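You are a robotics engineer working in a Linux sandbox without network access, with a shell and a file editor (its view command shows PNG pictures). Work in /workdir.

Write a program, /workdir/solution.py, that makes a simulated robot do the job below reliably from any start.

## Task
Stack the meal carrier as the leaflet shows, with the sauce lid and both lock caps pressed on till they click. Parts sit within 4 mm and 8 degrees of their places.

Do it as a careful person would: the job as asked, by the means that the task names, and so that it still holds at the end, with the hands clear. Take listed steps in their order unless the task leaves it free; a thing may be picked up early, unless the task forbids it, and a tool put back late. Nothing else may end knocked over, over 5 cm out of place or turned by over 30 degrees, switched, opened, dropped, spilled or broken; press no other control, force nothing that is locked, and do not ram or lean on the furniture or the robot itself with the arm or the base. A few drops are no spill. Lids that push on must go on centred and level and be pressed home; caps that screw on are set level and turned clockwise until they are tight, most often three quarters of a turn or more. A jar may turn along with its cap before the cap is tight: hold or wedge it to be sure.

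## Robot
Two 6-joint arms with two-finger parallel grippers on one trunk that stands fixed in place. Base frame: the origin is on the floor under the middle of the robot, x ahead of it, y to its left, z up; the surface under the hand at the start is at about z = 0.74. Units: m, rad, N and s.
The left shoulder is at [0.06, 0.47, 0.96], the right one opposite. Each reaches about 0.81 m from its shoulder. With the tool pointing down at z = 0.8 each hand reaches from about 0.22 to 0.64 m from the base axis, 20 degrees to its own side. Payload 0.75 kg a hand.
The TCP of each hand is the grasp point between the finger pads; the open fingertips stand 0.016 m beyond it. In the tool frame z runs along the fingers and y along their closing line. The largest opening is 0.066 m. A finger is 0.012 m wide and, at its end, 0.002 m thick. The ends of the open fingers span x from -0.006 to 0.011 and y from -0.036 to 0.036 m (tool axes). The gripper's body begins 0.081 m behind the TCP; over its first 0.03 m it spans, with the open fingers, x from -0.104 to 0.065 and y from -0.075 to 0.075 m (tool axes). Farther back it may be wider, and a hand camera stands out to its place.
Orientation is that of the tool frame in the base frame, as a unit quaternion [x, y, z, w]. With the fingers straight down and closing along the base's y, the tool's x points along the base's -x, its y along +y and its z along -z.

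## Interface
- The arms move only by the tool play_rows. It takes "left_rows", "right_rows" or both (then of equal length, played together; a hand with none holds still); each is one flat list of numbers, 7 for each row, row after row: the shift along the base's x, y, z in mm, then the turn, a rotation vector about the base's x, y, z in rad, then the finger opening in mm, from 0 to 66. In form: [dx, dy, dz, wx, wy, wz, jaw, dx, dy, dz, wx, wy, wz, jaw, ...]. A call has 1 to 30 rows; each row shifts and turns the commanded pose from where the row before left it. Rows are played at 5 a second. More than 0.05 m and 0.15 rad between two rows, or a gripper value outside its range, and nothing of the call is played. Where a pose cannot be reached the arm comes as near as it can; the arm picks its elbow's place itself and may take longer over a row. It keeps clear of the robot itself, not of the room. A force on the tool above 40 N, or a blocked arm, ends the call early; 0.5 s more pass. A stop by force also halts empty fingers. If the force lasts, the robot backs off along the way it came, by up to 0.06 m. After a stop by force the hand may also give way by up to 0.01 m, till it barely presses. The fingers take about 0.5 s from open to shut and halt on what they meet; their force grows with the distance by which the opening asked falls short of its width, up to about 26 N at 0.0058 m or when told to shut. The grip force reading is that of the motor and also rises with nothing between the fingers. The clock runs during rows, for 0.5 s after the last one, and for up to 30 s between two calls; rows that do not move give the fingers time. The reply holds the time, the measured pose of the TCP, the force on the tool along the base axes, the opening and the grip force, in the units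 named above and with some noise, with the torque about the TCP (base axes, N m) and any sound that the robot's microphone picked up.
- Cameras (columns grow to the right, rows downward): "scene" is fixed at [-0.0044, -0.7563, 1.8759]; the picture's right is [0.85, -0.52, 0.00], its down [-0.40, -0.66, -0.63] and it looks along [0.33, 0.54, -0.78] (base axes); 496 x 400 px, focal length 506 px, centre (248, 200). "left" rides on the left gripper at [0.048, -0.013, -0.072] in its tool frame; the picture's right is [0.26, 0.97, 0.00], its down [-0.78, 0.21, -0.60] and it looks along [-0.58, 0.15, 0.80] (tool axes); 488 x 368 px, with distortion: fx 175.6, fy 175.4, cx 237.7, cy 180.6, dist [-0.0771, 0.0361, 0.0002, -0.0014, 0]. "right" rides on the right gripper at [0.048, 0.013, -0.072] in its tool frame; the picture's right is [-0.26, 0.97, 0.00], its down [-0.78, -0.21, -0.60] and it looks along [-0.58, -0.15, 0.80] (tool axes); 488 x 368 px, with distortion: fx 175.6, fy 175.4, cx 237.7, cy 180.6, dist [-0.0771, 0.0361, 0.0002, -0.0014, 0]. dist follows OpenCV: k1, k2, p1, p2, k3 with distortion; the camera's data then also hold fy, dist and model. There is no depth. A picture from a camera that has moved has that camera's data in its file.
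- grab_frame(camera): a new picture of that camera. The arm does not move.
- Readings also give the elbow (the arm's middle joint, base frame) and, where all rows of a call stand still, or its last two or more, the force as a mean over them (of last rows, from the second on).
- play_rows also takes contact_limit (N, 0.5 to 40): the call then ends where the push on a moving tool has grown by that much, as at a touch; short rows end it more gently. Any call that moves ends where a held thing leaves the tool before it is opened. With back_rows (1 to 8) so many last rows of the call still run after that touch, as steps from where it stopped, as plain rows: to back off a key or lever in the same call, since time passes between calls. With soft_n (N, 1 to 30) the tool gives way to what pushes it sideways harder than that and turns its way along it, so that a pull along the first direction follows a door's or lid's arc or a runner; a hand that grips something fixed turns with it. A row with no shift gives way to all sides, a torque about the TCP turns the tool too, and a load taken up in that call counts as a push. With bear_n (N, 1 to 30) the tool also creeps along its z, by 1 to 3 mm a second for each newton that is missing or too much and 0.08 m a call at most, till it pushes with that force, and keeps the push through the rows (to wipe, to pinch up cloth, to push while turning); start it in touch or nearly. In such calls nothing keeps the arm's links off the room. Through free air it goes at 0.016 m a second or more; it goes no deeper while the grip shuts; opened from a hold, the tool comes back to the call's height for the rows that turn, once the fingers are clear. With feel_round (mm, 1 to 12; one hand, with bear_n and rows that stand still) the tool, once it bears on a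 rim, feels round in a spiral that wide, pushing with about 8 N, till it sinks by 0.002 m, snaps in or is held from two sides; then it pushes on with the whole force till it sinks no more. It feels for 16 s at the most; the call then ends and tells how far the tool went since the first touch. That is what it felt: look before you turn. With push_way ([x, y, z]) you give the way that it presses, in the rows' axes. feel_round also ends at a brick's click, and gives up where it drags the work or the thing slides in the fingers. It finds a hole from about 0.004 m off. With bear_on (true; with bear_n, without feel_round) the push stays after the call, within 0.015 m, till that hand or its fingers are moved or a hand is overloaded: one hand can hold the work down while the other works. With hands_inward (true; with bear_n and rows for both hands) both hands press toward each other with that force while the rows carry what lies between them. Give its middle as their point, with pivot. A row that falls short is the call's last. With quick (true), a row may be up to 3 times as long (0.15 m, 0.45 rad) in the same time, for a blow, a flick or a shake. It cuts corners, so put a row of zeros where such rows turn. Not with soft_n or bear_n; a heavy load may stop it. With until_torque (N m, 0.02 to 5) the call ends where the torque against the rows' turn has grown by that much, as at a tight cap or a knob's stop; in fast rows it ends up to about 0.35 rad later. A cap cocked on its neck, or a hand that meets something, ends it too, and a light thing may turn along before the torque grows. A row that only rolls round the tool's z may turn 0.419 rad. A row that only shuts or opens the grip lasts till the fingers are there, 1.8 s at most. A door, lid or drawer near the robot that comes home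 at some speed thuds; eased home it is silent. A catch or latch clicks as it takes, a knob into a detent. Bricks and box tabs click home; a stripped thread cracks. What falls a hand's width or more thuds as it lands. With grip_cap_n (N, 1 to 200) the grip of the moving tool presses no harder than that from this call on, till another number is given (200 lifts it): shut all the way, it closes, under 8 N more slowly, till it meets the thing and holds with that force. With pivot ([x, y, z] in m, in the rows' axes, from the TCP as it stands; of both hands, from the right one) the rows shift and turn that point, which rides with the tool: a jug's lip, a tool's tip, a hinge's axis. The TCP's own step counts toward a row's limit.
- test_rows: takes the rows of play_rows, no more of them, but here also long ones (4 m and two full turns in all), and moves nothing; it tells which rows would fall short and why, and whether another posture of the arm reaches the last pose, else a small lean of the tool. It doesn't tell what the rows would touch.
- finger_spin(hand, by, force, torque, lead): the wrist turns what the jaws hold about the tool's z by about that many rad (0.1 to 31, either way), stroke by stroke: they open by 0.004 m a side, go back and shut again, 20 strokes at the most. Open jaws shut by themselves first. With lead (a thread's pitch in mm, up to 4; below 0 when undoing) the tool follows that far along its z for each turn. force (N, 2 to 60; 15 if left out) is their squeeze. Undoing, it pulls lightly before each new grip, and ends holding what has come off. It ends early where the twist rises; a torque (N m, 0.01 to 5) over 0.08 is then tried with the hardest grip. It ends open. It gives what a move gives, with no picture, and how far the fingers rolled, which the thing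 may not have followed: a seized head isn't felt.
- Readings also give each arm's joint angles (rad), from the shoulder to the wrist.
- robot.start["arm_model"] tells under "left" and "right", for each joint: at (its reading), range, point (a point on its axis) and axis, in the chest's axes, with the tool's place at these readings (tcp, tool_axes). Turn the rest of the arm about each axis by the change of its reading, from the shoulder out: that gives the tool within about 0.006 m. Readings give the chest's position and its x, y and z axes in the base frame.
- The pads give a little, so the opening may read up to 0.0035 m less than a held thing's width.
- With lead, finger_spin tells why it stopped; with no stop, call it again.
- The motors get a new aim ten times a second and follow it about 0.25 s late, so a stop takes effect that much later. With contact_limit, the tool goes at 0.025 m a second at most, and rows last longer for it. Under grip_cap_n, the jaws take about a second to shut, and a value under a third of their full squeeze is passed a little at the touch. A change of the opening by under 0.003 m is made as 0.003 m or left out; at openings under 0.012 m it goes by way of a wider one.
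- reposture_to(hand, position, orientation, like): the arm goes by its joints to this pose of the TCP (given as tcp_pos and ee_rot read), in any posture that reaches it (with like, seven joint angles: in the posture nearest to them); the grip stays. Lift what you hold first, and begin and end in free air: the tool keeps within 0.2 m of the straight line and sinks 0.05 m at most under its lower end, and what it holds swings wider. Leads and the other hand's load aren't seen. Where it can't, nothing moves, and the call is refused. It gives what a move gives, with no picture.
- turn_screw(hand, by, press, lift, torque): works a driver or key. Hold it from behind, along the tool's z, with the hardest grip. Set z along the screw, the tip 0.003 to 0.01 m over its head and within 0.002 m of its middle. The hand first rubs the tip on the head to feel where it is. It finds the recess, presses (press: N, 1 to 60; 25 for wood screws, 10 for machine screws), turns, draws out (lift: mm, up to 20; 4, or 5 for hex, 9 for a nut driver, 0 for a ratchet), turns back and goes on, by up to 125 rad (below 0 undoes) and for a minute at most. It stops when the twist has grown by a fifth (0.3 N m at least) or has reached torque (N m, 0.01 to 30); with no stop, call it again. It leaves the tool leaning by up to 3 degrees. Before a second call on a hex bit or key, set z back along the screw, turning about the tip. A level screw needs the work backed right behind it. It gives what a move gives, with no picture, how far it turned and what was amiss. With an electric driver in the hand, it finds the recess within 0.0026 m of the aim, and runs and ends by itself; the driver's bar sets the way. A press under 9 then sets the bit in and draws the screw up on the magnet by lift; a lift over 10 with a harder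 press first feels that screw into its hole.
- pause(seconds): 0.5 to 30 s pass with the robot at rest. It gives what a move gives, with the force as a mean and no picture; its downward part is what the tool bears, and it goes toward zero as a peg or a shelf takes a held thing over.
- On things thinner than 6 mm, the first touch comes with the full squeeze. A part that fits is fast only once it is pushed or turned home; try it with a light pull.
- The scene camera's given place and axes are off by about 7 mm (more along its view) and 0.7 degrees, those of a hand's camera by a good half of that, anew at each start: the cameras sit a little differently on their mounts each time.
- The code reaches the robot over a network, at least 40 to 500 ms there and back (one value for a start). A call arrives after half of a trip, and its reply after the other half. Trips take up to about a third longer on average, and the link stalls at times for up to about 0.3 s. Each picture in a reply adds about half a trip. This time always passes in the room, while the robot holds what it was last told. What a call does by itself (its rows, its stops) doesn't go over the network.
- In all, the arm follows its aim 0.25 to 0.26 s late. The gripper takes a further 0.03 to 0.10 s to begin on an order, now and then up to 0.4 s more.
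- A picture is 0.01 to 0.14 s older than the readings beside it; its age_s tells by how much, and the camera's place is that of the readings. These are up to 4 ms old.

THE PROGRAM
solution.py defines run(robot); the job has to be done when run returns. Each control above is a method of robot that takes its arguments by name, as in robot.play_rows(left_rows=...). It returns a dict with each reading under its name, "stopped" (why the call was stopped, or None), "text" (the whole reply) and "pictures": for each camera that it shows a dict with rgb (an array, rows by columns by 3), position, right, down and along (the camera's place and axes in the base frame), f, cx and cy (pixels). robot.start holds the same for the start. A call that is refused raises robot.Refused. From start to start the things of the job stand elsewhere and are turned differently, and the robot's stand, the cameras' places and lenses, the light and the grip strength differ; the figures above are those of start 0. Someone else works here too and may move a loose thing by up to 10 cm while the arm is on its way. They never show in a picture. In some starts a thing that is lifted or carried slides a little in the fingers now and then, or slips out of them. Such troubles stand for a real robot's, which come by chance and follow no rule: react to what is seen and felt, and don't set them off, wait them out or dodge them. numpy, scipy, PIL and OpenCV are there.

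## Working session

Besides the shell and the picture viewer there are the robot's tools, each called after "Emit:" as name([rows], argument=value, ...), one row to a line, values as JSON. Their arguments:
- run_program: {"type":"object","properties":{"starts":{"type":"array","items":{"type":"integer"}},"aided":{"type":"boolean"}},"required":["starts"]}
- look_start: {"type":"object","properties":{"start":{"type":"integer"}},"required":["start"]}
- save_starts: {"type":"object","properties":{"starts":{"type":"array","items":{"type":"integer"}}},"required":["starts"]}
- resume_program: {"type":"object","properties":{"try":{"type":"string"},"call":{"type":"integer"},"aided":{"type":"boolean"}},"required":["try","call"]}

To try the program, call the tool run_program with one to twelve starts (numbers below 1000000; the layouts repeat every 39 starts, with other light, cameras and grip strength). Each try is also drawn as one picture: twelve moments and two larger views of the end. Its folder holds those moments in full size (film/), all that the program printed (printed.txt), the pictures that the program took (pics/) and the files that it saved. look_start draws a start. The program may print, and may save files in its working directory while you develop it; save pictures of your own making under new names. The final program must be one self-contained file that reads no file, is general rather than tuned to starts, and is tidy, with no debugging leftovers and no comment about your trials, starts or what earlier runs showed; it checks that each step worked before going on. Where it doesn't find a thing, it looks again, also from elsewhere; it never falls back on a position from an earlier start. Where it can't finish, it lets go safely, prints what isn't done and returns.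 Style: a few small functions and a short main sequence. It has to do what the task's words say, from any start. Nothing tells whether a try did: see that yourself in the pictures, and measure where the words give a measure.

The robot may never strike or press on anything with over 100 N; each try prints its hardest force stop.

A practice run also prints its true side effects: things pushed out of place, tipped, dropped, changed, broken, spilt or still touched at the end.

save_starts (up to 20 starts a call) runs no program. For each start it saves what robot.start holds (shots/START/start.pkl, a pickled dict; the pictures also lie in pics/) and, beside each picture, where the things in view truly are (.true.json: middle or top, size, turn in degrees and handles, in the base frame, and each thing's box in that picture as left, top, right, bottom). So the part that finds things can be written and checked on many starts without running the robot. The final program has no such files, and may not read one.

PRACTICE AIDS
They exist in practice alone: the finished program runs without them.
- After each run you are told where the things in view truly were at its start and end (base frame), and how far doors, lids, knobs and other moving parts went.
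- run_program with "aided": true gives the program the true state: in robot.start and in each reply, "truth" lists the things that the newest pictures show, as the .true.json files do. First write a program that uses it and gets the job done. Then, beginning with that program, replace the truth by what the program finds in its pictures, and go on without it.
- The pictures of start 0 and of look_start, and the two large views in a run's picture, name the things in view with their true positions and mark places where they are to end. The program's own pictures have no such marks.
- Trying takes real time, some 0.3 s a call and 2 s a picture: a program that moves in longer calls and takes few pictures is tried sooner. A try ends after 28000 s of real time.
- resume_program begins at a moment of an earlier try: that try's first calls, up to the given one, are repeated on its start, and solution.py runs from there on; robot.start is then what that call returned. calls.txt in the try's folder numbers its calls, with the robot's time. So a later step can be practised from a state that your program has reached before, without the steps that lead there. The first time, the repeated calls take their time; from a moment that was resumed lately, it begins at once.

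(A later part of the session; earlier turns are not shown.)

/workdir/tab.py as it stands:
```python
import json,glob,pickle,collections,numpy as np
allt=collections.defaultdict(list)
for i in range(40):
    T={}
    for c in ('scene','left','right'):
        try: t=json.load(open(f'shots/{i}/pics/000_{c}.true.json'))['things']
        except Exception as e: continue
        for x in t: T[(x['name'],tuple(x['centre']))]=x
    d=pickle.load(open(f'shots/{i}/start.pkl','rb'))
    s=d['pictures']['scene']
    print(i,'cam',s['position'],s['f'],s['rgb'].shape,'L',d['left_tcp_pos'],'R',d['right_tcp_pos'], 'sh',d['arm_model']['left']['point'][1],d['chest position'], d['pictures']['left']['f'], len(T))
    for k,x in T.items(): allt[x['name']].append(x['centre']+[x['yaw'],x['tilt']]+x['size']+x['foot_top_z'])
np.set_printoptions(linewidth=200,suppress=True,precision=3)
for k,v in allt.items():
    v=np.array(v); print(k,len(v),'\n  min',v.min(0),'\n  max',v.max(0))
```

```bash
cd /workdir; sed -i "s/for k,x in T.items(): allt/for k,x in T.items():\n        if 'pizza' not in x['name'] and 'yaw' in x: allt/" tab.py; python3 tab.py; cat shots/1/pics/000_scene.true.json
```

```text
0 cam [-0.0044 -0.7563  1.8759] 505.7 (400, 496, 3) L [0.3855, 0.1578, 0.9658] R [0.2655, -0.1128, 1.0757] sh [0.06, 0.47, 0.0] [0.0002, -0.0001, 0.9597] 175.6 14
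1 cam [-0.3466 -0.8513  1.9256] 549.5 (400, 496, 3) L [0.3241, 0.1402, 1.0355] R [0.3172, -0.7273, 1.0791] sh [0.06, 0.47, 0.0] [0.0001, 0.0003, 0.9598] 175.6 16
2 cam [ 0.0556 -0.5757  1.7315] 417.7 (400, 496, 3) L [0.35, 0.0361, 1.0048] R [0.4041, -0.3089, 1.0257] sh [0.06, 0.47, 0.0] [-0.0001, -0.0002, 0.9599] 175.6 14
3 cam [ 0.1303 -0.6874  1.4761] 489.6 (400, 496, 3) L [0.3149, 0.1606, 1.0668] R [0.284, -0.0499, 1.0484] sh [0.06, 0.47, 0.0] [-0.0001, 0.0001, 0.9601] 175.6 14
4 cam [-0.2413 -0.8168  2.3319] 549.5 (400, 496, 3) L [0.3516, -0.0062, 0.9629] R [0.4281, -0.4141, 1.0507] sh [0.06, 0.47, 0.0] [0.0, -0.0002, 0.9599] 175.6 15
5 cam [ 0.1589 -0.8322  1.414 ] 424.8 (400, 496, 3) L [0.3512, 0.0173, 0.9642] R [0.3694, -0.2757, 0.9947] sh [0.06, 0.47, 0.0] [0.0001, -0.0001, 0.9599] 175.6 15
6 cam [-0.275   0.7061  1.783 ] 549.5 (400, 496, 3) L [0.348, 0.0534, 0.9836] R [0.3608, -0.2093, 0.9905] sh [0.06, 0.47, 0.0] [0.0, -0.0001, 0.9601] 175.6 14
7 cam [0.1117 0.2129 2.1916] 549.5 (400, 496, 3) L [0.3436, 0.0778, 0.9936] R [0.3509, -0.2897, 1.0103] sh [0.06, 0.47, 0.0] [-0.0, -0.0, 0.96] 175.6 14
8 cam [0.0589 0.7302 1.8538] 549.5 (400, 496, 3) L [0.2795, 0.0736, 1.0558] R [0.3747, -0.2936, 1.0294] sh [0.06, 0.47, 0.0] [0.0001, 0.0, 0.9598] 175.6 14
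9 cam [0.1434 0.8549 1.3984] 475.8 (400, 496, 3) L [0.2634, 0.1183, 1.0824] R [0.3275, -0.1303, 1.0449] sh [0.06, 0.47, 0.0] [0.0001, -0.0001, 0.96] 175.6 14
10 cam [0.0037 0.8578 1.9323] 540.1 (400, 496, 3) L [0.3682, 0.1964, 1.0126] R [0.3936, -0.1355, 0.9655] sh [0.06, 0.47, 0.0] [0.0001, -0.0001, 0.9601] 175.6 14
11 cam [ 0.2776 -0.5967  1.6497] 347.2 (400, 496, 3) L [0.2649, 0.1164, 1.089] R [0.2785, -0.0743, 1.0659] sh [0.06, 0.47, 0.0] [-0.0001, 0.0, 0.9598] 175.6 13
12 cam [0.2889 0.7542 1.5401] 438.4 (400, 496, 3) L [0.3166, 0.156, 1.0801] R [0.3364, -0.1064, 1.0227] sh [0.06, 0.47, 0.0] [0.0001, 0.0, 0.9597] 175.6 14
13 cam [-0.265  -0.6986  1.9059] 549.5 (400, 496, 3) L [0.3413, 0.0878, 1.033] R [0.4064, -0.264, 1.025] sh [0.06, 0.47, 0.0] [-0.0, -0.0, 0.9602] 175.6 14
14 cam [-0.4935  0.8359  2.2215] 549.5 (400, 496, 3) L [0.3394, 0.0953, 1.019] R [0.3158, -0.1585, 1.0582] sh [0.06, 0.47, 0.0] [0.0001, -0.0, 0.9601] 175.6 14
15 cam [-0.0435 -1.0868  1.6281] 549.5 (400, 496, 3) L [0.3506, 0.0353, 1.0163] R [0.3207, -0.267, 1.0489] sh [0.06, 0.47, 0.0] [-0.0002, 0.0, 0.9598] 175.6 14
16 cam [0.3266 0.528  1.6968] 353.7 (400, 496, 3) L [0.2768, 0.0819, 1.0878] R [0.3643, -0.2032, 1.0417] sh [0.06, 0.47, 0.0] [0.0, -0.0002, 0.96] 175.6 14
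17 cam [-0.0523 -0.7705  1.9459] 539.1 (400, 496, 3) L [0.3483, 0.0478, 0.9648] R [0.3673, -0.1971, 0.9992] sh [0.06, 0.47, 0.0] [0.0, 0.0, 0.9601] 175.6 14
18 cam [ 0.0462 -0.7245  1.5017] 411.9 (400, 496, 3) L [0.4375, 0.2929, 0.9857] R [0.2743, -0.0889, 1.085] sh [0.06, 0.47, 0.0] [0.0001, 0.0, 0.96] 175.6 14
19 cam [ 0.1438 -0.9336  1.3905] 401.4 (400, 496, 3) L [0.3504, 0.0276, 0.9643] R [0.3918, -0.3056, 1.0693] sh [0.06, 0.47, 0.0] [0.0, 0.0001, 0.9598] 175.6 14
20 cam [ 0.2035 -0.7773  1.4932] 451.5 (400, 496, 3) L [0.3323, 0.1187, 1.0098] R [0.3231, -0.1419, 0.9978] sh [0.06, 0.47, 0.0] [0.0, -0.0001, 0.96] 175.6 14
21 cam [ 0.1613 -0.7233  1.6391] 423.9 (400, 496, 3) L [0.3427, 0.0798, 0.9943] R [0.3456, -0.2354, 1.0681] sh [0.06, 0.47, 0.0] [-0.0001, -0.0001, 0.96] 175.6 13
22 cam [-0.0834 -0.3092  1.6719] 429.0 (400, 496, 3) L [0.3351, 0.1108, 1.0234] R [0.4538, -0.2843, 0.9945] sh [0.06, 0.47, 0.0] [0.0001, 0.0002, 0.9601] 175.6 16
23 cam [0.0924 0.785  1.5029] 428.2 (400, 496, 3) L [0.303, 0.1826, 1.074] R [0.2779, -0.0758, 1.0564] sh [0.06, 0.47, 0.0] [0.0002, 0.0002, 0.96] 175.6 14
24 cam [ 0.0526 -0.7574  1.9726] 529.1 (400, 496, 3) L [0.3806, 0.1715, 0.9663] R [0.3843, -0.1603, 0.9657] sh [0.06, 0.47, 0.0] [-0.0001, 0.0001, 0.96] 175.6 15
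25 cam [0.0389 0.8576 1.3863] 496.6 (400, 496, 3) L [0.3832, 0.1633, 0.9656] R [0.327, -0.1316, 1.0135] sh [0.06, 0.47, 0.0] [0.0001, 0.0001, 0.96] 175.6 15
26 cam [ 0.2303 -0.9392  1.3939] 429.7 (400, 496, 3) L [0.3447, 0.0702, 0.9652] R [0.3536, -0.3125, 1.0352] sh [0.06, 0.47, 0.0] [0.0, 0.0001, 0.9601] 175.6 14
27 cam [ 0.1449 -0.8216  1.4338] 492.2 (400, 496, 3) L [0.3827, 0.1664, 0.9857] R [0.3182, -0.1529, 1.0269] sh [0.06, 0.47, 0.0] [-0.0001, 0.0002, 0.96] 175.6 13
28 cam [ 0.1572 -0.8309  1.4677] 462.6 (400, 496, 3) L [0.342, 0.0839, 0.9656] R [0.3564, -0.2171, 1.0133] sh [0.06, 0.47, 0.0] [0.0, -0.0001, 0.9597] 175.6 14
29 cam [-0.2043 -1.0441  1.5652] 549.5 (400, 496, 3) L [0.4041, 0.0998, 0.9635] R [0.345, -0.314, 1.0535] sh [0.06, 0.47, 0.0] [0.0001, -0.0001, 0.96] 175.6 15
30 cam [0.319  0.79   1.4291] 437.7 (400, 496, 3) L [0.3317, 0.121, 1.0278] R [0.3965, -0.2312, 1.0332] sh [0.06, 0.47, 0.0] [0.0001, 0.0, 0.9599] 175.6 14
31 cam [ 0.0216 -1.059   1.6323] 549.5 (400, 496, 3) L [0.3397, 0.0936, 1.0335] R [0.4176, -0.2844, 0.9916] sh [0.06, 0.47, 0.0] [-0.0003, 0.0001, 0.9599] 175.6 15
32 cam [ 0.1522 -0.7779  1.5274] 385.1 (400, 496, 3) L [0.329, 0.1287, 1.0284] R [0.3202, -0.1489, 1.0469] sh [0.06, 0.47, 0.0] [-0.0, -0.0001, 0.96] 175.6 14
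33 cam [-0.155  -1.0445  2.0443] 549.5 (400, 496, 3) L [0.3982, 0.2702, 1.0535] R [0.2737, -0.0915, 1.0555] sh [0.06, 0.47, 0.0] [0.0001, -0.0001, 0.96] 175.6 14
34 cam [-0.1027 -0.9481  1.7598] 549.5 (400, 496, 3) L [0.2801, 0.0703, 1.0683] R [0.3091, -0.171, 1.0644] sh [0.06, 0.47, 0.0] [-0.0001, -0.0, 0.96] 175.6 14
35 cam [ 9.0000e-04 -4.5760e-01  1.7276e+00] 464.9 (400, 496, 3) L [0.3344, 0.1126, 1.0057] R [0.3655, -0.2016, 1.0155] sh [0.06, 0.47, 0.0] [0.0001, -0.0001, 0.9602] 175.6 14
36 cam [-0.0898 -0.8525  1.8414] 549.5 (400, 496, 3) L [0.3123, 0.1653, 1.0623] R [0.3323, -0.1168, 1.0224] sh [0.06, 0.47, 0.0] [-0.0, -0.0001, 0.96] 175.6 14
37 cam [-0.1642 -1.0784  2.193 ] 549.5 (400, 496, 3) L [0.329, 0.1266, 1.0191] R [0.3052, -0.1772, 1.0729] sh [0.06, 0.47, 0.0] [0.0002, 0.0001, 0.96] 175.6 14
38 cam [0.1529 0.1369 1.8796] 404.6 (400, 496, 3) L [0.2857, 0.0367, 1.0602] R [0.4467, -0.3136, 1.0265] sh [0.06, 0.47, 0.0] [0.0001, 0.0003, 0.9599] 175.6 14
39 cam [ 0.26   -0.66    1.5553] 358.6 (400, 496, 3) L [0.2727, 0.0958, 1.0809] R [0.3019, -0.1828, 1.089] sh [0.06, 0.47, 0.0] [-0.0002, 0.0002, 0.9598] 175.6 13
carrier frame 40 
  min [   0.355   -0.117    0.839 -178.       0.       0.166    0.122    0.198    0.74     0.938] 
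  max [  0.612   0.141   0.839 179.      0.      0.166   0.122   0.198   0.74    0.938]
blue carrier pot 40 
  min [   0.26     0.079    0.767 -180.       0.       0.167    0.115    0.055    0.74     0.795] 
  max [  0.45    0.41    0.767 174.      0.      0.167   0.115   0.055   0.74    0.795]
yellow carrier pot 40 
  min [   0.477    0.087    0.767 -175.       0.       0.167    0.115    0.055    0.74     0.795] 
  max [  0.638   0.359   0.767 180.      0.      0.167   0.115   0.055   0.74    0.795]
red carrier pot 40 
  min [   0.324    0.302    0.767 -180.       0.       0.167    0.115    0.055    0.74     0.795] 
  max [  0.57    0.541   0.767 179.      0.      0.167   0.115   0.055   0.74    0.795]
carrier lid 120 
  min [   0.246   -0.484    0.748 -179.       0.       0.117    0.117    0.016    0.74     0.756] 
  max [  0.638  -0.021   0.748 179.      0.      0.117   0.117   0.016   0.74    0.756]
pot divider 40 
  min [   0.519   -0.46     0.766 -115.       0.       0.107    0.003    0.034    0.749    0.783] 
  max [  0.703  -0.201   0.766 -60.      0.      0.107   0.003   0.034   0.749   0.783]
sauce tub 40 
  min [   0.283   -0.534    0.754 -168.       0.       0.04     0.04     0.028    0.738    0.768] 
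  max [  0.772   0.082   0.763 178.     27.      0.04    0.04    0.028   0.749   0.783]
carrier handle 40 
  min [   0.264   -0.122    0.762 -151.       0.       0.166    0.024    0.044    0.74     0.784] 
  max [  0.592   0.237   0.762 135.      0.      0.166   0.024   0.044   0.74    0.784]
sauce lid 39 
  min [   0.294   -0.586    0.745 -160.       0.       0.047    0.047    0.01     0.738    0.75 ] 
  max [  0.743  -0.017   0.754 172.     20.      0.047   0.047   0.01    0.749   0.767]
lock cap 79 
  min [   0.284   -0.581    0.749 -180.       0.       0.02     0.02     0.021    0.736    0.761] 
  max [  0.74    0.043   0.759 167.     89.      0.02    0.02    0.021   0.749   0.77 ]
meal carrier leaflet 9 
  min [  0.708  -0.1     0.873 -95.      0.      0.42    0.193   0.265   0.74    1.005] 
  max [  0.807   0.171   0.873 -86.      0.      0.42    0.193   0.265   0.74    1.005]
drying board 33 
  min [   0.469   -0.46     0.751 -115.       0.       0.15     0.16     0.023    0.74     0.763] 
  max [  0.625  -0.204   0.751 -85.      0.      0.15    0.16    0.023   0.74    0.763]
{"time_s": 0.0, "things": [{"name": "carrier frame", "centre": [0.533, 0.036, 0.839], "size": [0.166, 0.122, 0.198], "yaw": -172.0, "tilt": 0, "foot_top_z": [0.74, 0.938], "box": [209, 132, 248, 211]}, {"name": "blue carrier pot", "centre": [0.386, 0.286, 0.767], "size": [0.167, 0.115, 0.055], "yaw": 174.0, "tilt": 0, "foot_top_z": [0.74, 0.795], "box": [116, 158, 161, 194]}, {"name": "yellow carrier pot", "centre": [0.592, 0.227, 0.767], "size": [0.167, 0.115, 0.055], "yaw": 25.0, "tilt": 0, "foot_top_z": [0.74, 0.795], "box": [181, 133, 217, 170]}, {"name": "red carrier pot", "centre": [0.528, 0.466, 0.767], "size": [0.167, 0.115, 0.055], "yaw": 28.0, "tilt": 0, "foot_top_z": [0.74, 0.795],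 "box": [120, 114, 153, 149]}, {"name": "carrier lid", "centre": [0.332, -0.136, 0.748], "size": [0.117, 0.117, 0.016], "yaw": -92.0, "tilt": 0, "foot_top_z": [0.74, 0.756], "box": [202, 240, 243, 274]}, {"name": "carrier lid", "centre": [0.607, -0.143, 0.748], "size": [0.117, 0.117, 0.016], "yaw": -61.0, "tilt": 0, "foot_top_z": [0.74, 0.756], "box": [269, 192, 307, 220]}, {"name": "carrier lid", "centre": [0.397, -0.35, 0.748], "size": [0.117, 0.117, 0.016], "yaw": -103.0, "tilt": 0, "foot_top_z": [0.74, 0.756], "box": [277, 266, 321, 302]}, {"name": "pot divider", "centre": [0.627, -0.326, 0.766], "size": [0.107, 0.003, 0.034], "yaw": -89.0, "tilt": 0, "foot_top_z": [0.749, 0.783], "box": [326, 216, 358, 236]}, {"name": "sauce tub", "centre": [0.587, -0.45, 0.754], "size": [0.04, 0.04, 0.028], "yaw": 136.0, "tilt": 0, "foot_top_z": [0.74, 0.768], "box": [362, 263, 377, 270]}, {"name": "carrier handle", "centre": [0.297, 0.056, 0.762], "size": [0.166, 0.024, 0.044], "yaw": -100.0, "tilt": 0, "foot_top_z": [0.74, 0.784], "box": [152, 214, 186, 250]}, {"name": "sauce lid", "centre": [0.377, -0.017, 0.745], "size": [0.047, 0.047, 0.01], "yaw": 109.0, "tilt": 0, "foot_top_z": [0.74, 0.75], "box": [197, 222, 213, 236]}, {"name": "lock cap", "centre": [0.678, -0.341, 0.749], "size": [0.02, 0.02, 0.021], "yaw": -88.0, "tilt": 89, "foot_top_z": [0.736, 0.763], "box": [351, 221, 360, 230]}, {"name": "white pizza box left lid wing", "centre": [0.354, -0.722, 0.741], "handles": [[0.341, -0.711, 0.741]], "moves": "turns", "axis": [0.0, 1.0, 0.0], "pivot": [0.373, -0.725, 0.741], "now": 0.0, "shut_open": [90.0, 0.0], "box": [388, 361, 447, 400]}, {"name": "white pizza box left back ear", "centre": [0.344, -0.832, 0.741], "handles": [[0.354, -0.811, 0.741]], "moves": "turns", "axis":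 [1.0, 0.0, 0.0], "pivot": [0.344, -0.859, 0.741], "now": 0.0, "shut_open": [90.0, 0.0]}, {"name": "white pizza box lid", "centre": [0.45, -0.726, 0.741], "moves": "turns", "axis": [1.0, 0.0, 0.0], "pivot": [0.45, -0.807, 0.741], "now": 0.0, "shut_open": [90.0, 0.0], "box": [388, 318, 482, 400]}, {"name": "white pizza box back wall", "centre": [0.45, -0.831, 0.741], "moves": "turns", "axis": [1.0, 0.0, 0.0], "pivot": [0.45, -0.855, 0.741], "now": -0.0, "shut_open": [90.0, 0.0], "box": [454, 355, 496, 400]}]}
```

```bash
cd /workdir; cat > tab2.py <<'E'
import json,glob,pickle,collections,numpy as np
import cv2
def truth(i):
    T={}
    for c in ('scene','left','right'):
        try: t=json.load(open(f'shots/{i}/pics/000_{c}.true.json'))['things']
        except Exception as e: continue
        for x in t: T[(x['name'],tuple(x['centre']))]=x
    return [x for x in T.values() if 'pizza' not in x['name']]
if __name__=='__main__':
  W=400;H=330
  im=np.full((H*7,W*6,3),255,np.uint8)
  col={'blue':(255,0,0),'yellow':(0,200,230),'red ':(0,0,255)}
  for i in range(40):
    ox,oy=W*(i%6),H*(i//6)
    P=lambda x,y:(int(ox+W/2-y*300),int(oy+H-(x+0.05)*300))
    cv2.putText(im,str(i),(ox+5,oy+20),0,0.7,(0,0,0),2)
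    cv2.rectangle(im,(ox,oy),(ox+W,oy+H),(0,0,0))
    for s in (1,-1):
        cv2.circle(im,P(.06,.47*s),4,(0,0,0),-1)
    for x in truth(i):
        if x.get('tilt',0)>0 or (x['name'] in('sauce tub','sauce lid','lock cap') and x['foot_top_z'][0]!=0.74): print(i,x['name'],x['centre'],x['yaw'],x['tilt'],x['foot_top_z'])
        c=x['centre'];a=np.radians(x['yaw']);u=np.array([np.cos(a),np.sin(a)]);v=np.array([-u[1],u[0]]);s=x['size']
        cc=(90,90,90)
        for k in col:
            if x['name'].startswith(k): cc=col[k]
        if x['name']=='sauce lid': cc=(0,170,0)
        if x['name']=='sauce tub': cc=(0,140,255)
        if x['name']=='lock cap': cc=(0,0,0)
        if 'pot' in x['name'] and 'div' not in x['name'] or 'frame' in x['name']:
            cv2.circle(im,P(*c[:2]),int(s[1]*150),cc,2)
            for g in(1,-1): cv2.circle(im,P(*(c[:2]+g*u*.071)),4,cc,2)
        elif abs(s[0]-s[1])<1e-3: cv2.circle(im,P(*c[:2]),int(s[1]*150),cc,2)
        else:
            cv2.polylines(im,[np.array([P(*(c[:2]+u*s[0]/2*g+v*s[1]/2*h)) for g,h in((1,1),(1,-1),(-1,-1),(-1,1))])],True,cc,1)
  cv2.imwrite('v/a.png',im[:H*4]);cv2.imwrite('v/b.png',im[H*4:])
E
python3 tab2.py
```

```text
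0 sauce lid [0.539, -0.292, 0.754] 122.0 0 [0.749, 0.759]
1 lock cap [0.678, -0.341, 0.749] -88.0 89 [0.736, 0.763]
3 sauce tub [0.475, -0.122, 0.761] -87.0 27 [0.739, 0.783]
5 sauce tub [0.391, -0.439, 0.759] -111.0 18 [0.738, 0.781]
7 lock cap [0.549, -0.409, 0.759] 87.0 0 [0.749, 0.77]
8 sauce tub [0.482, -0.428, 0.763] 18.0 0 [0.749, 0.777]
11 sauce lid [0.485, -0.339, 0.753] 104.0 20 [0.738, 0.767]
15 lock cap [0.47, -0.464, 0.759] -46.0 0 [0.749, 0.77]
16 lock cap [0.477, -0.363, 0.759] 157.0 0 [0.749, 0.77]
16 lock cap [0.539, -0.387, 0.759] 129.0 0 [0.749, 0.77]
17 lock cap [0.478, -0.455, 0.749] 1.0 89 [0.736, 0.763]
18 lock cap [0.549, -0.327, 0.759] -55.0 0 [0.749, 0.77]
19 lock cap [0.552, -0.513, 0.759] 101.0 0 [0.749, 0.77]
20 sauce lid [0.587, -0.339, 0.754] -104.0 0 [0.749, 0.759]
21 sauce lid [0.589, -0.373, 0.754] -11.0 0 [0.749, 0.759]
22 sauce lid [0.417, -0.256, 0.754] -92.0 0 [0.749, 0.759]
22 lock cap [0.411, -0.378, 0.759] -123.0 0 [0.749, 0.77]
24 lock cap [0.467, -0.273, 0.759] 66.0 0 [0.749, 0.77]
25 lock cap [0.477, -0.346, 0.759] 122.0 0 [0.749, 0.77]
26 lock cap [0.524, -0.511, 0.759] -49.0 0 [0.749, 0.77]
29 sauce tub [0.405, -0.346, 0.763] 100.0 0 [0.749, 0.777]
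31 sauce lid [0.666, -0.362, 0.751] 97.0 14 [0.739, 0.762]
31 lock cap [0.553, -0.328, 0.759] -47.0 0 [0.749, 0.77]
32 sauce tub [0.464, -0.363, 0.763] -65.0 0 [0.749, 0.777]
33 lock cap [0.411, -0.232, 0.759] -20.0 0 [0.749, 0.77]
35 sauce tub [0.516, -0.335, 0.763] 178.0 0 [0.749, 0.777]
35 lock cap [0.527, -0.452, 0.749] -179.0 89 [0.736, 0.763]
36 sauce tub [0.638, -0.242, 0.759] 164.0 17 [0.738, 0.779]
38 sauce lid [0.594, -0.422, 0.754] 135.0 0 [0.749, 0.759]
39 sauce lid [0.539, -0.292, 0.754] 122.0 0 [0.749, 0.759]
```

View /workdir/v/a.png

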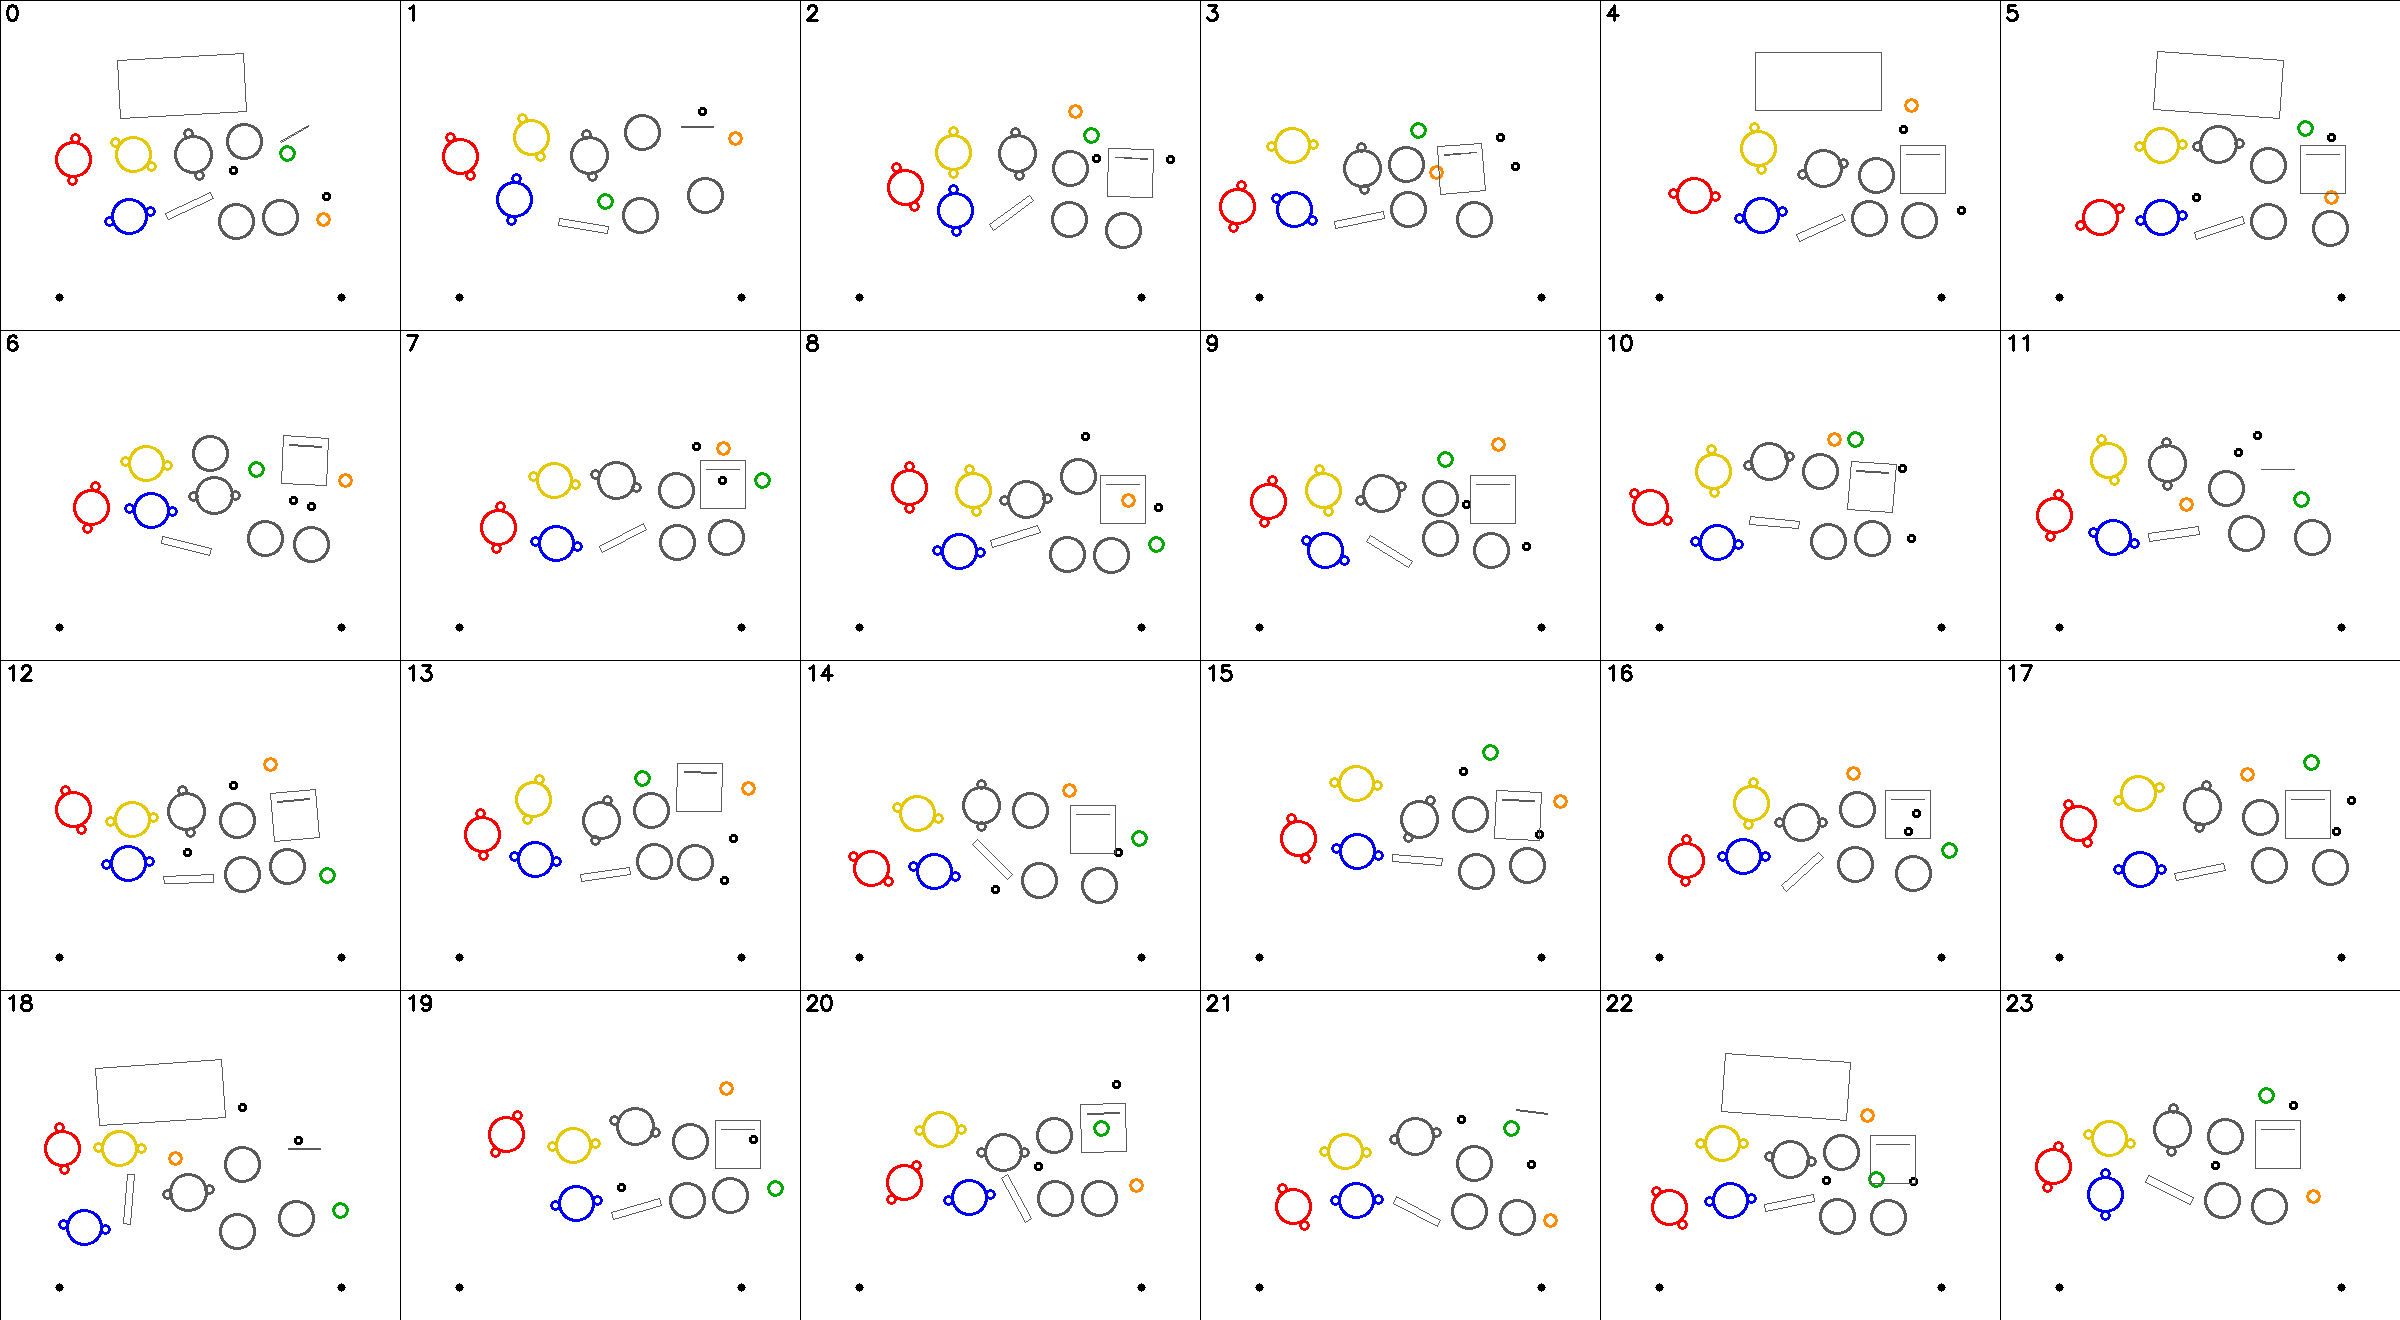

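View /workdir/v/b.png

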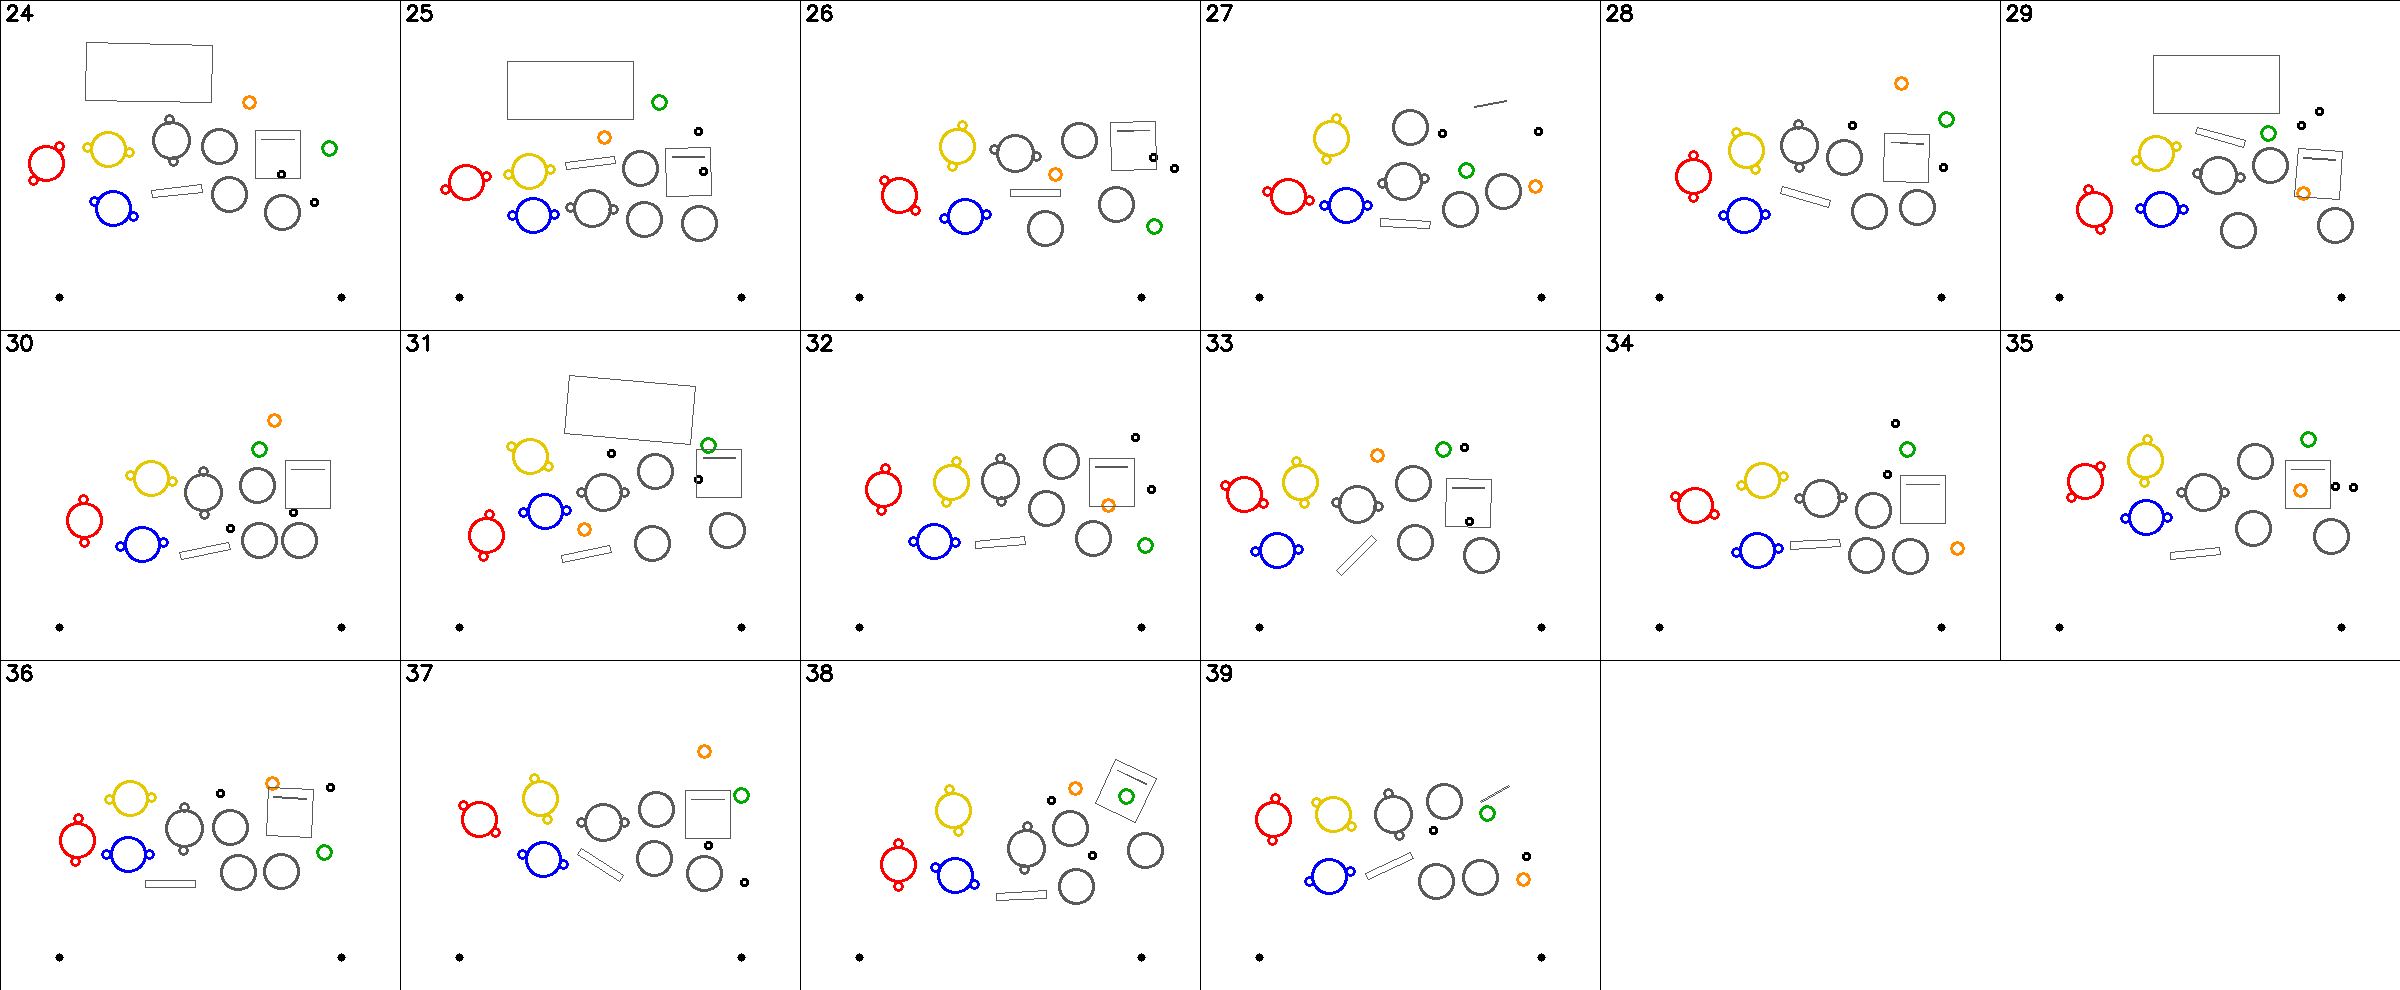

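```bash
cd /workdir; mkdir -p dev; cat > dev/base.py <<'E'
import numpy as np, pickle, cv2
from scipy.spatial.transform import Rotation as Rot
np.set_printoptions(precision=4,suppress=True,linewidth=200)
DOWN=np.diag([-1.,1,-1])
def rz(a): return Rot.from_rotvec([0,0,a]).as_matrix()
def rv(v): return Rot.from_rotvec(v).as_matrix()
def vr(R): return Rot.from_matrix(R).as_rotvec()
LOG=[]
class Arm:
    def __init__(s,robot,side):
        s.r=robot;s.side=side;s.take(robot.start);s.cp=s.p.copy();s.cR=s.R.copy();s.jaw=66 if s.w>0.064 else s.w*1000
    def take(s,d):
        s.d=d;k=s.side
        s.p=np.array(d[k+'_tcp_pos']);s.R=Rot.from_quat(d[k+'_ee_rot']).as_matrix();s.w=d[k+'_grip_width'];s.q=np.array(d[k+'_joint angles']);s.F=np.array(d[k+'_contact_force'])
    def rows(s,rows,**kw):
        d=s.r.play_rows(**{s.side+'_rows':[float(x) for r in rows for x in r]},**kw);s.take(d)
        LOG.append(('rows',s.side,d));return d
    def go(s,p=None,R=None,jaw=None,step=.03,ang=.13,rest=1,**kw):
        p=s.cp if p is None else np.array(p,float);R=s.cR if R is None else R
        if jaw is not None:s.jaw=jaw
        w=vr(R@s.cR.T);dp=p-s.cp
        n=int(max(1,np.ceil(np.linalg.norm(dp)/step),np.ceil(np.linalg.norm(w)/ang)))
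        rows=[[*(dp*1000/n),*(w/n),s.jaw]]*n+[[0]*6+[s.jaw]]*rest
        for i in range(0,len(rows),30): d=s.rows(rows[i:i+30],**kw)
        s.cp,s.cR=p,R
        print(s.side,'t',d['clock'],'go',p,'err',(s.p-p)*1000,np.degrees(vr(s.R@R.T)),'F',s.F,'w',s.w,d['stopped'],list(d.get('pictures',{})))
        return d
    def pic(s,tag='',cam=None):
        d=s.r.grab_frame(camera=cam or s.side);LOG.append(('pic',tag,d,s.d));return d
def save(): pickle.dump(LOG,open('log.pkl','wb'))
def camR(side,along,up=(0,0,1)):
    g=1 if side=='left' else -1
    C=np.array([[.26*g,.97,0],[-.78,.21*g,-.6],[-.58,.15*g,.8]]).T
    u,_,v=np.linalg.svd(C);C=u@v
    z=np.array(along,float);z/=np.linalg.norm(z);y=np.array(up,float);y=y-z*(y@z);y/=np.linalg.norm(y)
    return np.array([np.cross(y,z),y,z]).T@C.T
def campose(side,c,look,up=(0,0,1)):
    g=1 if side=='left' else -1
    R=camR(side,np.array(look)-c,up)
    return np.array(c)-R@np.array([.048,-.013*g,-.072]),R
E
cat > dev/e1.py <<'E'
def run(robot):
    L=Arm(robot,'left');R=Arm(robot,'right')
    print(robot.start.get('truth'))
    d=R.go([.3,-.45,1.05]);print(d['text']);print(d.keys())
    d=R.pic(cam='scene');print(d['text'],d.keys())
    L.go([.4,.15,1.05])
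    for y in (.17,.06,-.05):
        for (x,z,lx,lz) in ((.60,1.08,.78,.93),):
            p,Q=campose('left',np.array([x,y,z]),[lx,y,lz]);L.go(p,Q);L.pic()
    L.go([.45,.15,1.08]);
    p,Q=campose('left',np.array([.56,.15,.99]),[.72,.12,.8]);L.go(p,Q);L.pic();R.pic(cam='scene')
    L.go([.45,.15,1.08]);
    L.go([.35,.3,1.0],DOWN)
    save()
E
cat dev/base.py dev/e1.py > solution.py
```

```text
(no output)
```

Emit:
run_program(starts=[0], aided=true)

```text
start 0: the program ran to its end; ended at 24 s after 15 calls; force stops 0; side effects: none; picture: runs/004_start0/film.png
truly, at the start (base frame, m): carrier frame middle [0.535, 0.021, 0.839], turned 15.0 degrees; blue carrier pot middle [0.328, 0.234, 0.767], turned -77.0 degrees; yellow carrier pot middle [0.535, 0.222, 0.767], turned -124.0 degrees; red carrier pot middle [0.518, 0.421, 0.767], turned 176.0 degrees; carrier lid middle [0.312, -0.123, 0.748], turned -87.0 degrees; carrier lid middle [0.579, -0.147, 0.748], turned 0.0 degrees; carrier lid middle [0.325, -0.267, 0.748], turned 4.0 degrees; pot divider middle [0.604, -0.316, 0.766], turned -60.0 degrees; sauce tub middle [0.318, -0.412, 0.754], turned 57.0 degrees; carrier handle middle [0.364, 0.036, 0.762], turned -65.0 degrees; sauce lid middle [0.539, -0.292, 0.754], turned 122.0 degrees; lock cap middle [0.481, -0.113, 0.75], turned -116.0 degrees; lock cap middle [0.396, -0.422, 0.75], turned 42.0 degrees; meal carrier leaflet middle [0.764, 0.06, 0.873], turned -87.0 degrees
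truly, at the end (base frame, m): carrier frame middle [0.535, 0.021, 0.839], turned 15.0 degrees; blue carrier pot middle [0.328, 0.234, 0.767], turned -77.0 degrees; yellow carrier pot middle [0.535, 0.222, 0.767], turned -124.0 degrees; red carrier pot middle [0.518, 0.421, 0.767], turned 176.0 degrees; carrier lid middle [0.312, -0.123, 0.748], turned -87.0 degrees; carrier lid middle [0.579, -0.147, 0.748], turned 0.0 degrees; carrier lid middle [0.325, -0.267, 0.748], turned 4.0 degrees; pot divider middle [0.604, -0.316, 0.766], turned -60.0 degrees; sauce tub middle [0.318, -0.412, 0.754], turned 57.0 degrees; carrier handle middle [0.364, 0.036, 0.762], turned -65.0 degrees; sauce lid middle [0.539, -0.292, 0.754], turned 122.0 degrees; lock cap middle [0.396, -0.422, 0.75], turned 42.0 degrees; white pizza box lid flap middle [0.4, -0.625, 0.741], turned to 0.0 degrees (shut 90.0, open 0.0); white pizza box left lid wing middle [0.304, -0.722, 0.741], turned to 0.0 degrees (shut 90.0, open 0.0); drying board middle [0.56, -0.341, 0.751], turned -60.0 degrees; white pizza box lid middle [0.4, -0.725, 0.741], turned to 0.0 degrees (shut 90.0, open 0.0)
truly, parts that move: white pizza box lid flap turns from 90 (shut) to 0 (open) degrees: 0 at the start, 0 to 0 on the way, 0 at the end; white pizza box left lid wing turns from 90 (shut) to 0 (open) degrees: 0 at the start, 0 to 0 on the way, 0 at the end; white pizza box lid turns from 90 (shut) to 0 (open) degrees: 0 at the start, 0 to 0 on the way, 0 at the end
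size': [0.42, 0.193, 0.265], 'yaw': -87.0, 'tilt': 0, 'foot_top_z': [0.74, 1.005]}]
right t 3.4 go [ 0.3  -0.45  1.05] err [-0.7  2.4  6. ] [ 0.9162  0.231  -0.0053] F [ 1.7 -0.5  1. ] w 0.066 None []
clock: 3.4
left_tcp_pos: [0.3856, 0.1582, 0.9659]
left_ee_rot: [0.002, 1.0, 0.007, -0.006]
left_contact_force: [-1.3, 0.6, -1.0]
left_torque: [-0.08, -0.02, 0.03]
left_grip_width: 0.066
left_grasp_force: 0.0
left_joint angles: [0.764, 0.354, 0.0, 1.403, -0.002, 1.405, 0.759]
left_elbow: [0.1748, 0.3591, 1.2211]
right_tcp_pos: [0.2993, -0.4476, 1.056]
right_ee_rot: [-0.002, 1.0, 0.001, -0.006]
right_contact_force: [1.7, -0.5, 1.0]
right_torque: [0.02, 0.04, 0.01]
right_grip_width: 0.066
right_grasp_force: 0.0
right_joint angles: [0.091, -0.384, 0.0, 1.97, 0.003, 1.567, 0.087]
right_elbow: [0.003, -0.4749, 1.2611]
right joints allow a turn about the tool's z of: [2.967, -3.142]
chest position: [0.0002, -0.0001, 0.9597]
chest axes: [[1.0, 0.0, 0.0], [0.0, 1.0, 0.0], [0.0, 0.0, 1.0]]
dict_keys(['stopped', 'text', 'clock', 'left_tcp_pos', 'left_ee_rot', 'left_contact_force', 'left_torque', 'left_grip_width', 'left_grasp_force', 'left_joint angles', 'left_elbow', 'right_tcp_pos', 'right_ee_rot', 'right_contact_force', 'right_torque', 'right_grip_width', 'right_grasp_force', 'right_joint angles', 'right_elbow', "right joints allow a turn about the tool's z of", 'chest position', 'chest axes', 'truth', 'pictures'])
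taken dict_keys(['stopped', 'text', 'taken', 'truth', 'pictures'])
left t 5.6 go [0.4  0.15 1.05] err [ 0.7 -1.3  0.6] [-0.2296 -0.2287  0.    ] F [-3.1  3.  -1.5] w 0.066 None []
left t 7.5 go [0.6651 0.1704 1.0216] err [-147.4416  -12.8612   14.2247] [-1.3631  8.0372  8.2794] F [ 2.1 -0.6  0.2] w 0.066 None []
left t 9.2 go [0.6651 0.0604 1.0216] err [-148.5416   96.9388   14.3247] [-1.2072  8.2508  8.1838] F [-1.8  1.6 -1.3] w 0.066 None []
left t 10.9 go [ 0.6651 -0.0496  1.0216] err [-148.9416  205.0388   14.0247] [-1.2084  8.1384  8.0676] F [-2.2  1.8 -0.8] w 0.066 None []
left t 14.7 go [0.45 0.15 1.08] err [-152.5  202.7   16.3] [-1.3644  7.9248  8.1632] F [ 1.8 -1.2  0.5] w 0.066 None []
left t 17.4 go [0.6136 0.1403 0.9215] err [-158.1133  204.585    15.6749] [1.493  8.0674 8.1862] F [-3.9  1.4 -0.3] w 0.066 None []
left t 21.2 go [0.45 0.15 1.08] err [-150.   202.6   13.9] [1.9299 8.4382 8.1984] F [-0.4 -0.2 -1.6] w 0.066 None []
left t 23.7 go [0.35 0.3  1.  ] err [-151.5  200.5   19.3] [-1.6072  7.4618  8.2654] F [2.4 0.3 2.1] w 0.066 None []
```

```bash
cd /workdir; ls -R runs/004_start0 | head -40; cat runs/004_start0/calls.txt | cut -c1-250; python3 -c "
import pickle
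L=pickle.load(open('runs/004_start0/log.pkl','rb'))
for e in L[3:6]: print(e[0],e[1],e[2]['text'],'\n')
"
```

```text
runs/004_start0:
calls.txt
film
film.png
log.pkl
pics
printed.txt
solution.py

runs/004_start0/film:
00_0s.png
01_4s.png
02_4s.png
03_9s.png
04_9s.png
05_15s.png
06_15s.png
07_18s.png
08_18s.png
09_24s.png
10_24s.png
11_24s.png

runs/004_start0/pics:
000_left.json
000_left.png
000_right.json
000_right.png
000_scene.json
000_scene.png
002_scene.json
002_scene.png
005_left.json
005_left.png
008_left.json
008_left.png
010_left.json
010_left.png
014_left.json
014_left.png
1 3.4 s play_rows
2 3.7 s grab_frame
3 5.6 s play_rows
4 7.5 s play_rows
5 8.0 s grab_frame
6 9.2 s play_rows
7 9.6 s grab_frame
8 10.9 s play_rows
9 11.3 s grab_frame
10 14.7 s play_rows
11 17.4 s play_rows
12 17.8 s grab_frame
13 18.4 s grab_frame
14 21.2 s play_rows
15 23.7 s play_rows
rows left clock: 7.5
left_tcp_pos: [0.5177, 0.1575, 1.0358]
left_ee_rot: [0.057, 0.997, 0.004, 0.047]
left_contact_force: [2.1, -0.6, 0.2]
left_torque: [0.02, 0.08, 0.02]
left_grip_width: 0.066
left_grasp_force: 0.0
left_joint angles: [0.62, 0.86, 0.0, 0.284, -0.061, 1.923, 0.48]
left_elbow: [0.2771, 0.3149, 1.111]
left hand out of reach, approached as far as the arm can: row 4 (row 4: the arm is stretched; short by 0.003 m and 0.0 rad)
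right_tcp_pos: [0.2989, -0.4477, 1.0555]
right_ee_rot: [-0.002, 1.0, 0.001, -0.007]
right_contact_force: [1.3, 0.9, 1.7]
right_torque: [-0.02, 0.1, -0.01]
right_grip_width: 0.066
right_grasp_force: 0.1
right_joint angles: [0.091, -0.384, 0.0, 1.972, 0.003, 1.567, 0.087]
right_elbow: [0.0028, -0.475, 1.26]
left joints allow a turn about the tool's z of: [3.491, -2.443]
chest position: [0.0002, -0.0001, 0.9597]
chest axes: [[1.0, 0.0, 0.0], [0.0, 1.0, 0.0], [0.0, 0.0, 1.0]] 

pic  taken 

rows left clock: 9.2
left_tcp_pos: [0.5166, 0.1573, 1.0359]
left_ee_rot: [0.058, 0.997, 0.005, 0.045]
left_contact_force: [-1.8, 1.6, -1.3]
left_torque: [-0.05, -0.04, -0.01]
left_grip_width: 0.066
left_grasp_force: 0.1
left_joint angles: [0.621, 0.867, 0.0, 0.271, -0.061, 1.936, 0.48]
left_elbow: [0.2769, 0.3149, 1.1091]
left hand out of reach, approached as far as the arm can: row 1 (row 1: the arm is stretched; short by 0.024 m and 0.0 rad)
right_tcp_pos: [0.2991, -0.4477, 1.0551]
right_ee_rot: [-0.002, 1.0, 0.001, -0.007]
right_contact_force: [0.8, 0.5, 1.2]
right_torque: [0.02, 0.06, 0.02]
right_grip_width: 0.066
right_grasp_force: 0.0
right_joint angles: [0.091, -0.384, 0.0, 1.974, 0.003, 1.566, 0.087]
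right_elbow: [0.0028, -0.475, 1.26]
left joints allow a turn about the tool's z of: [3.491, -2.443]
chest position: [0.0002, -0.0001, 0.9597]
chest axes: [[1.0, 0.0, 0.0], [0.0, 1.0, 0.0], [0.0, 0.0, 1.0]] 
```

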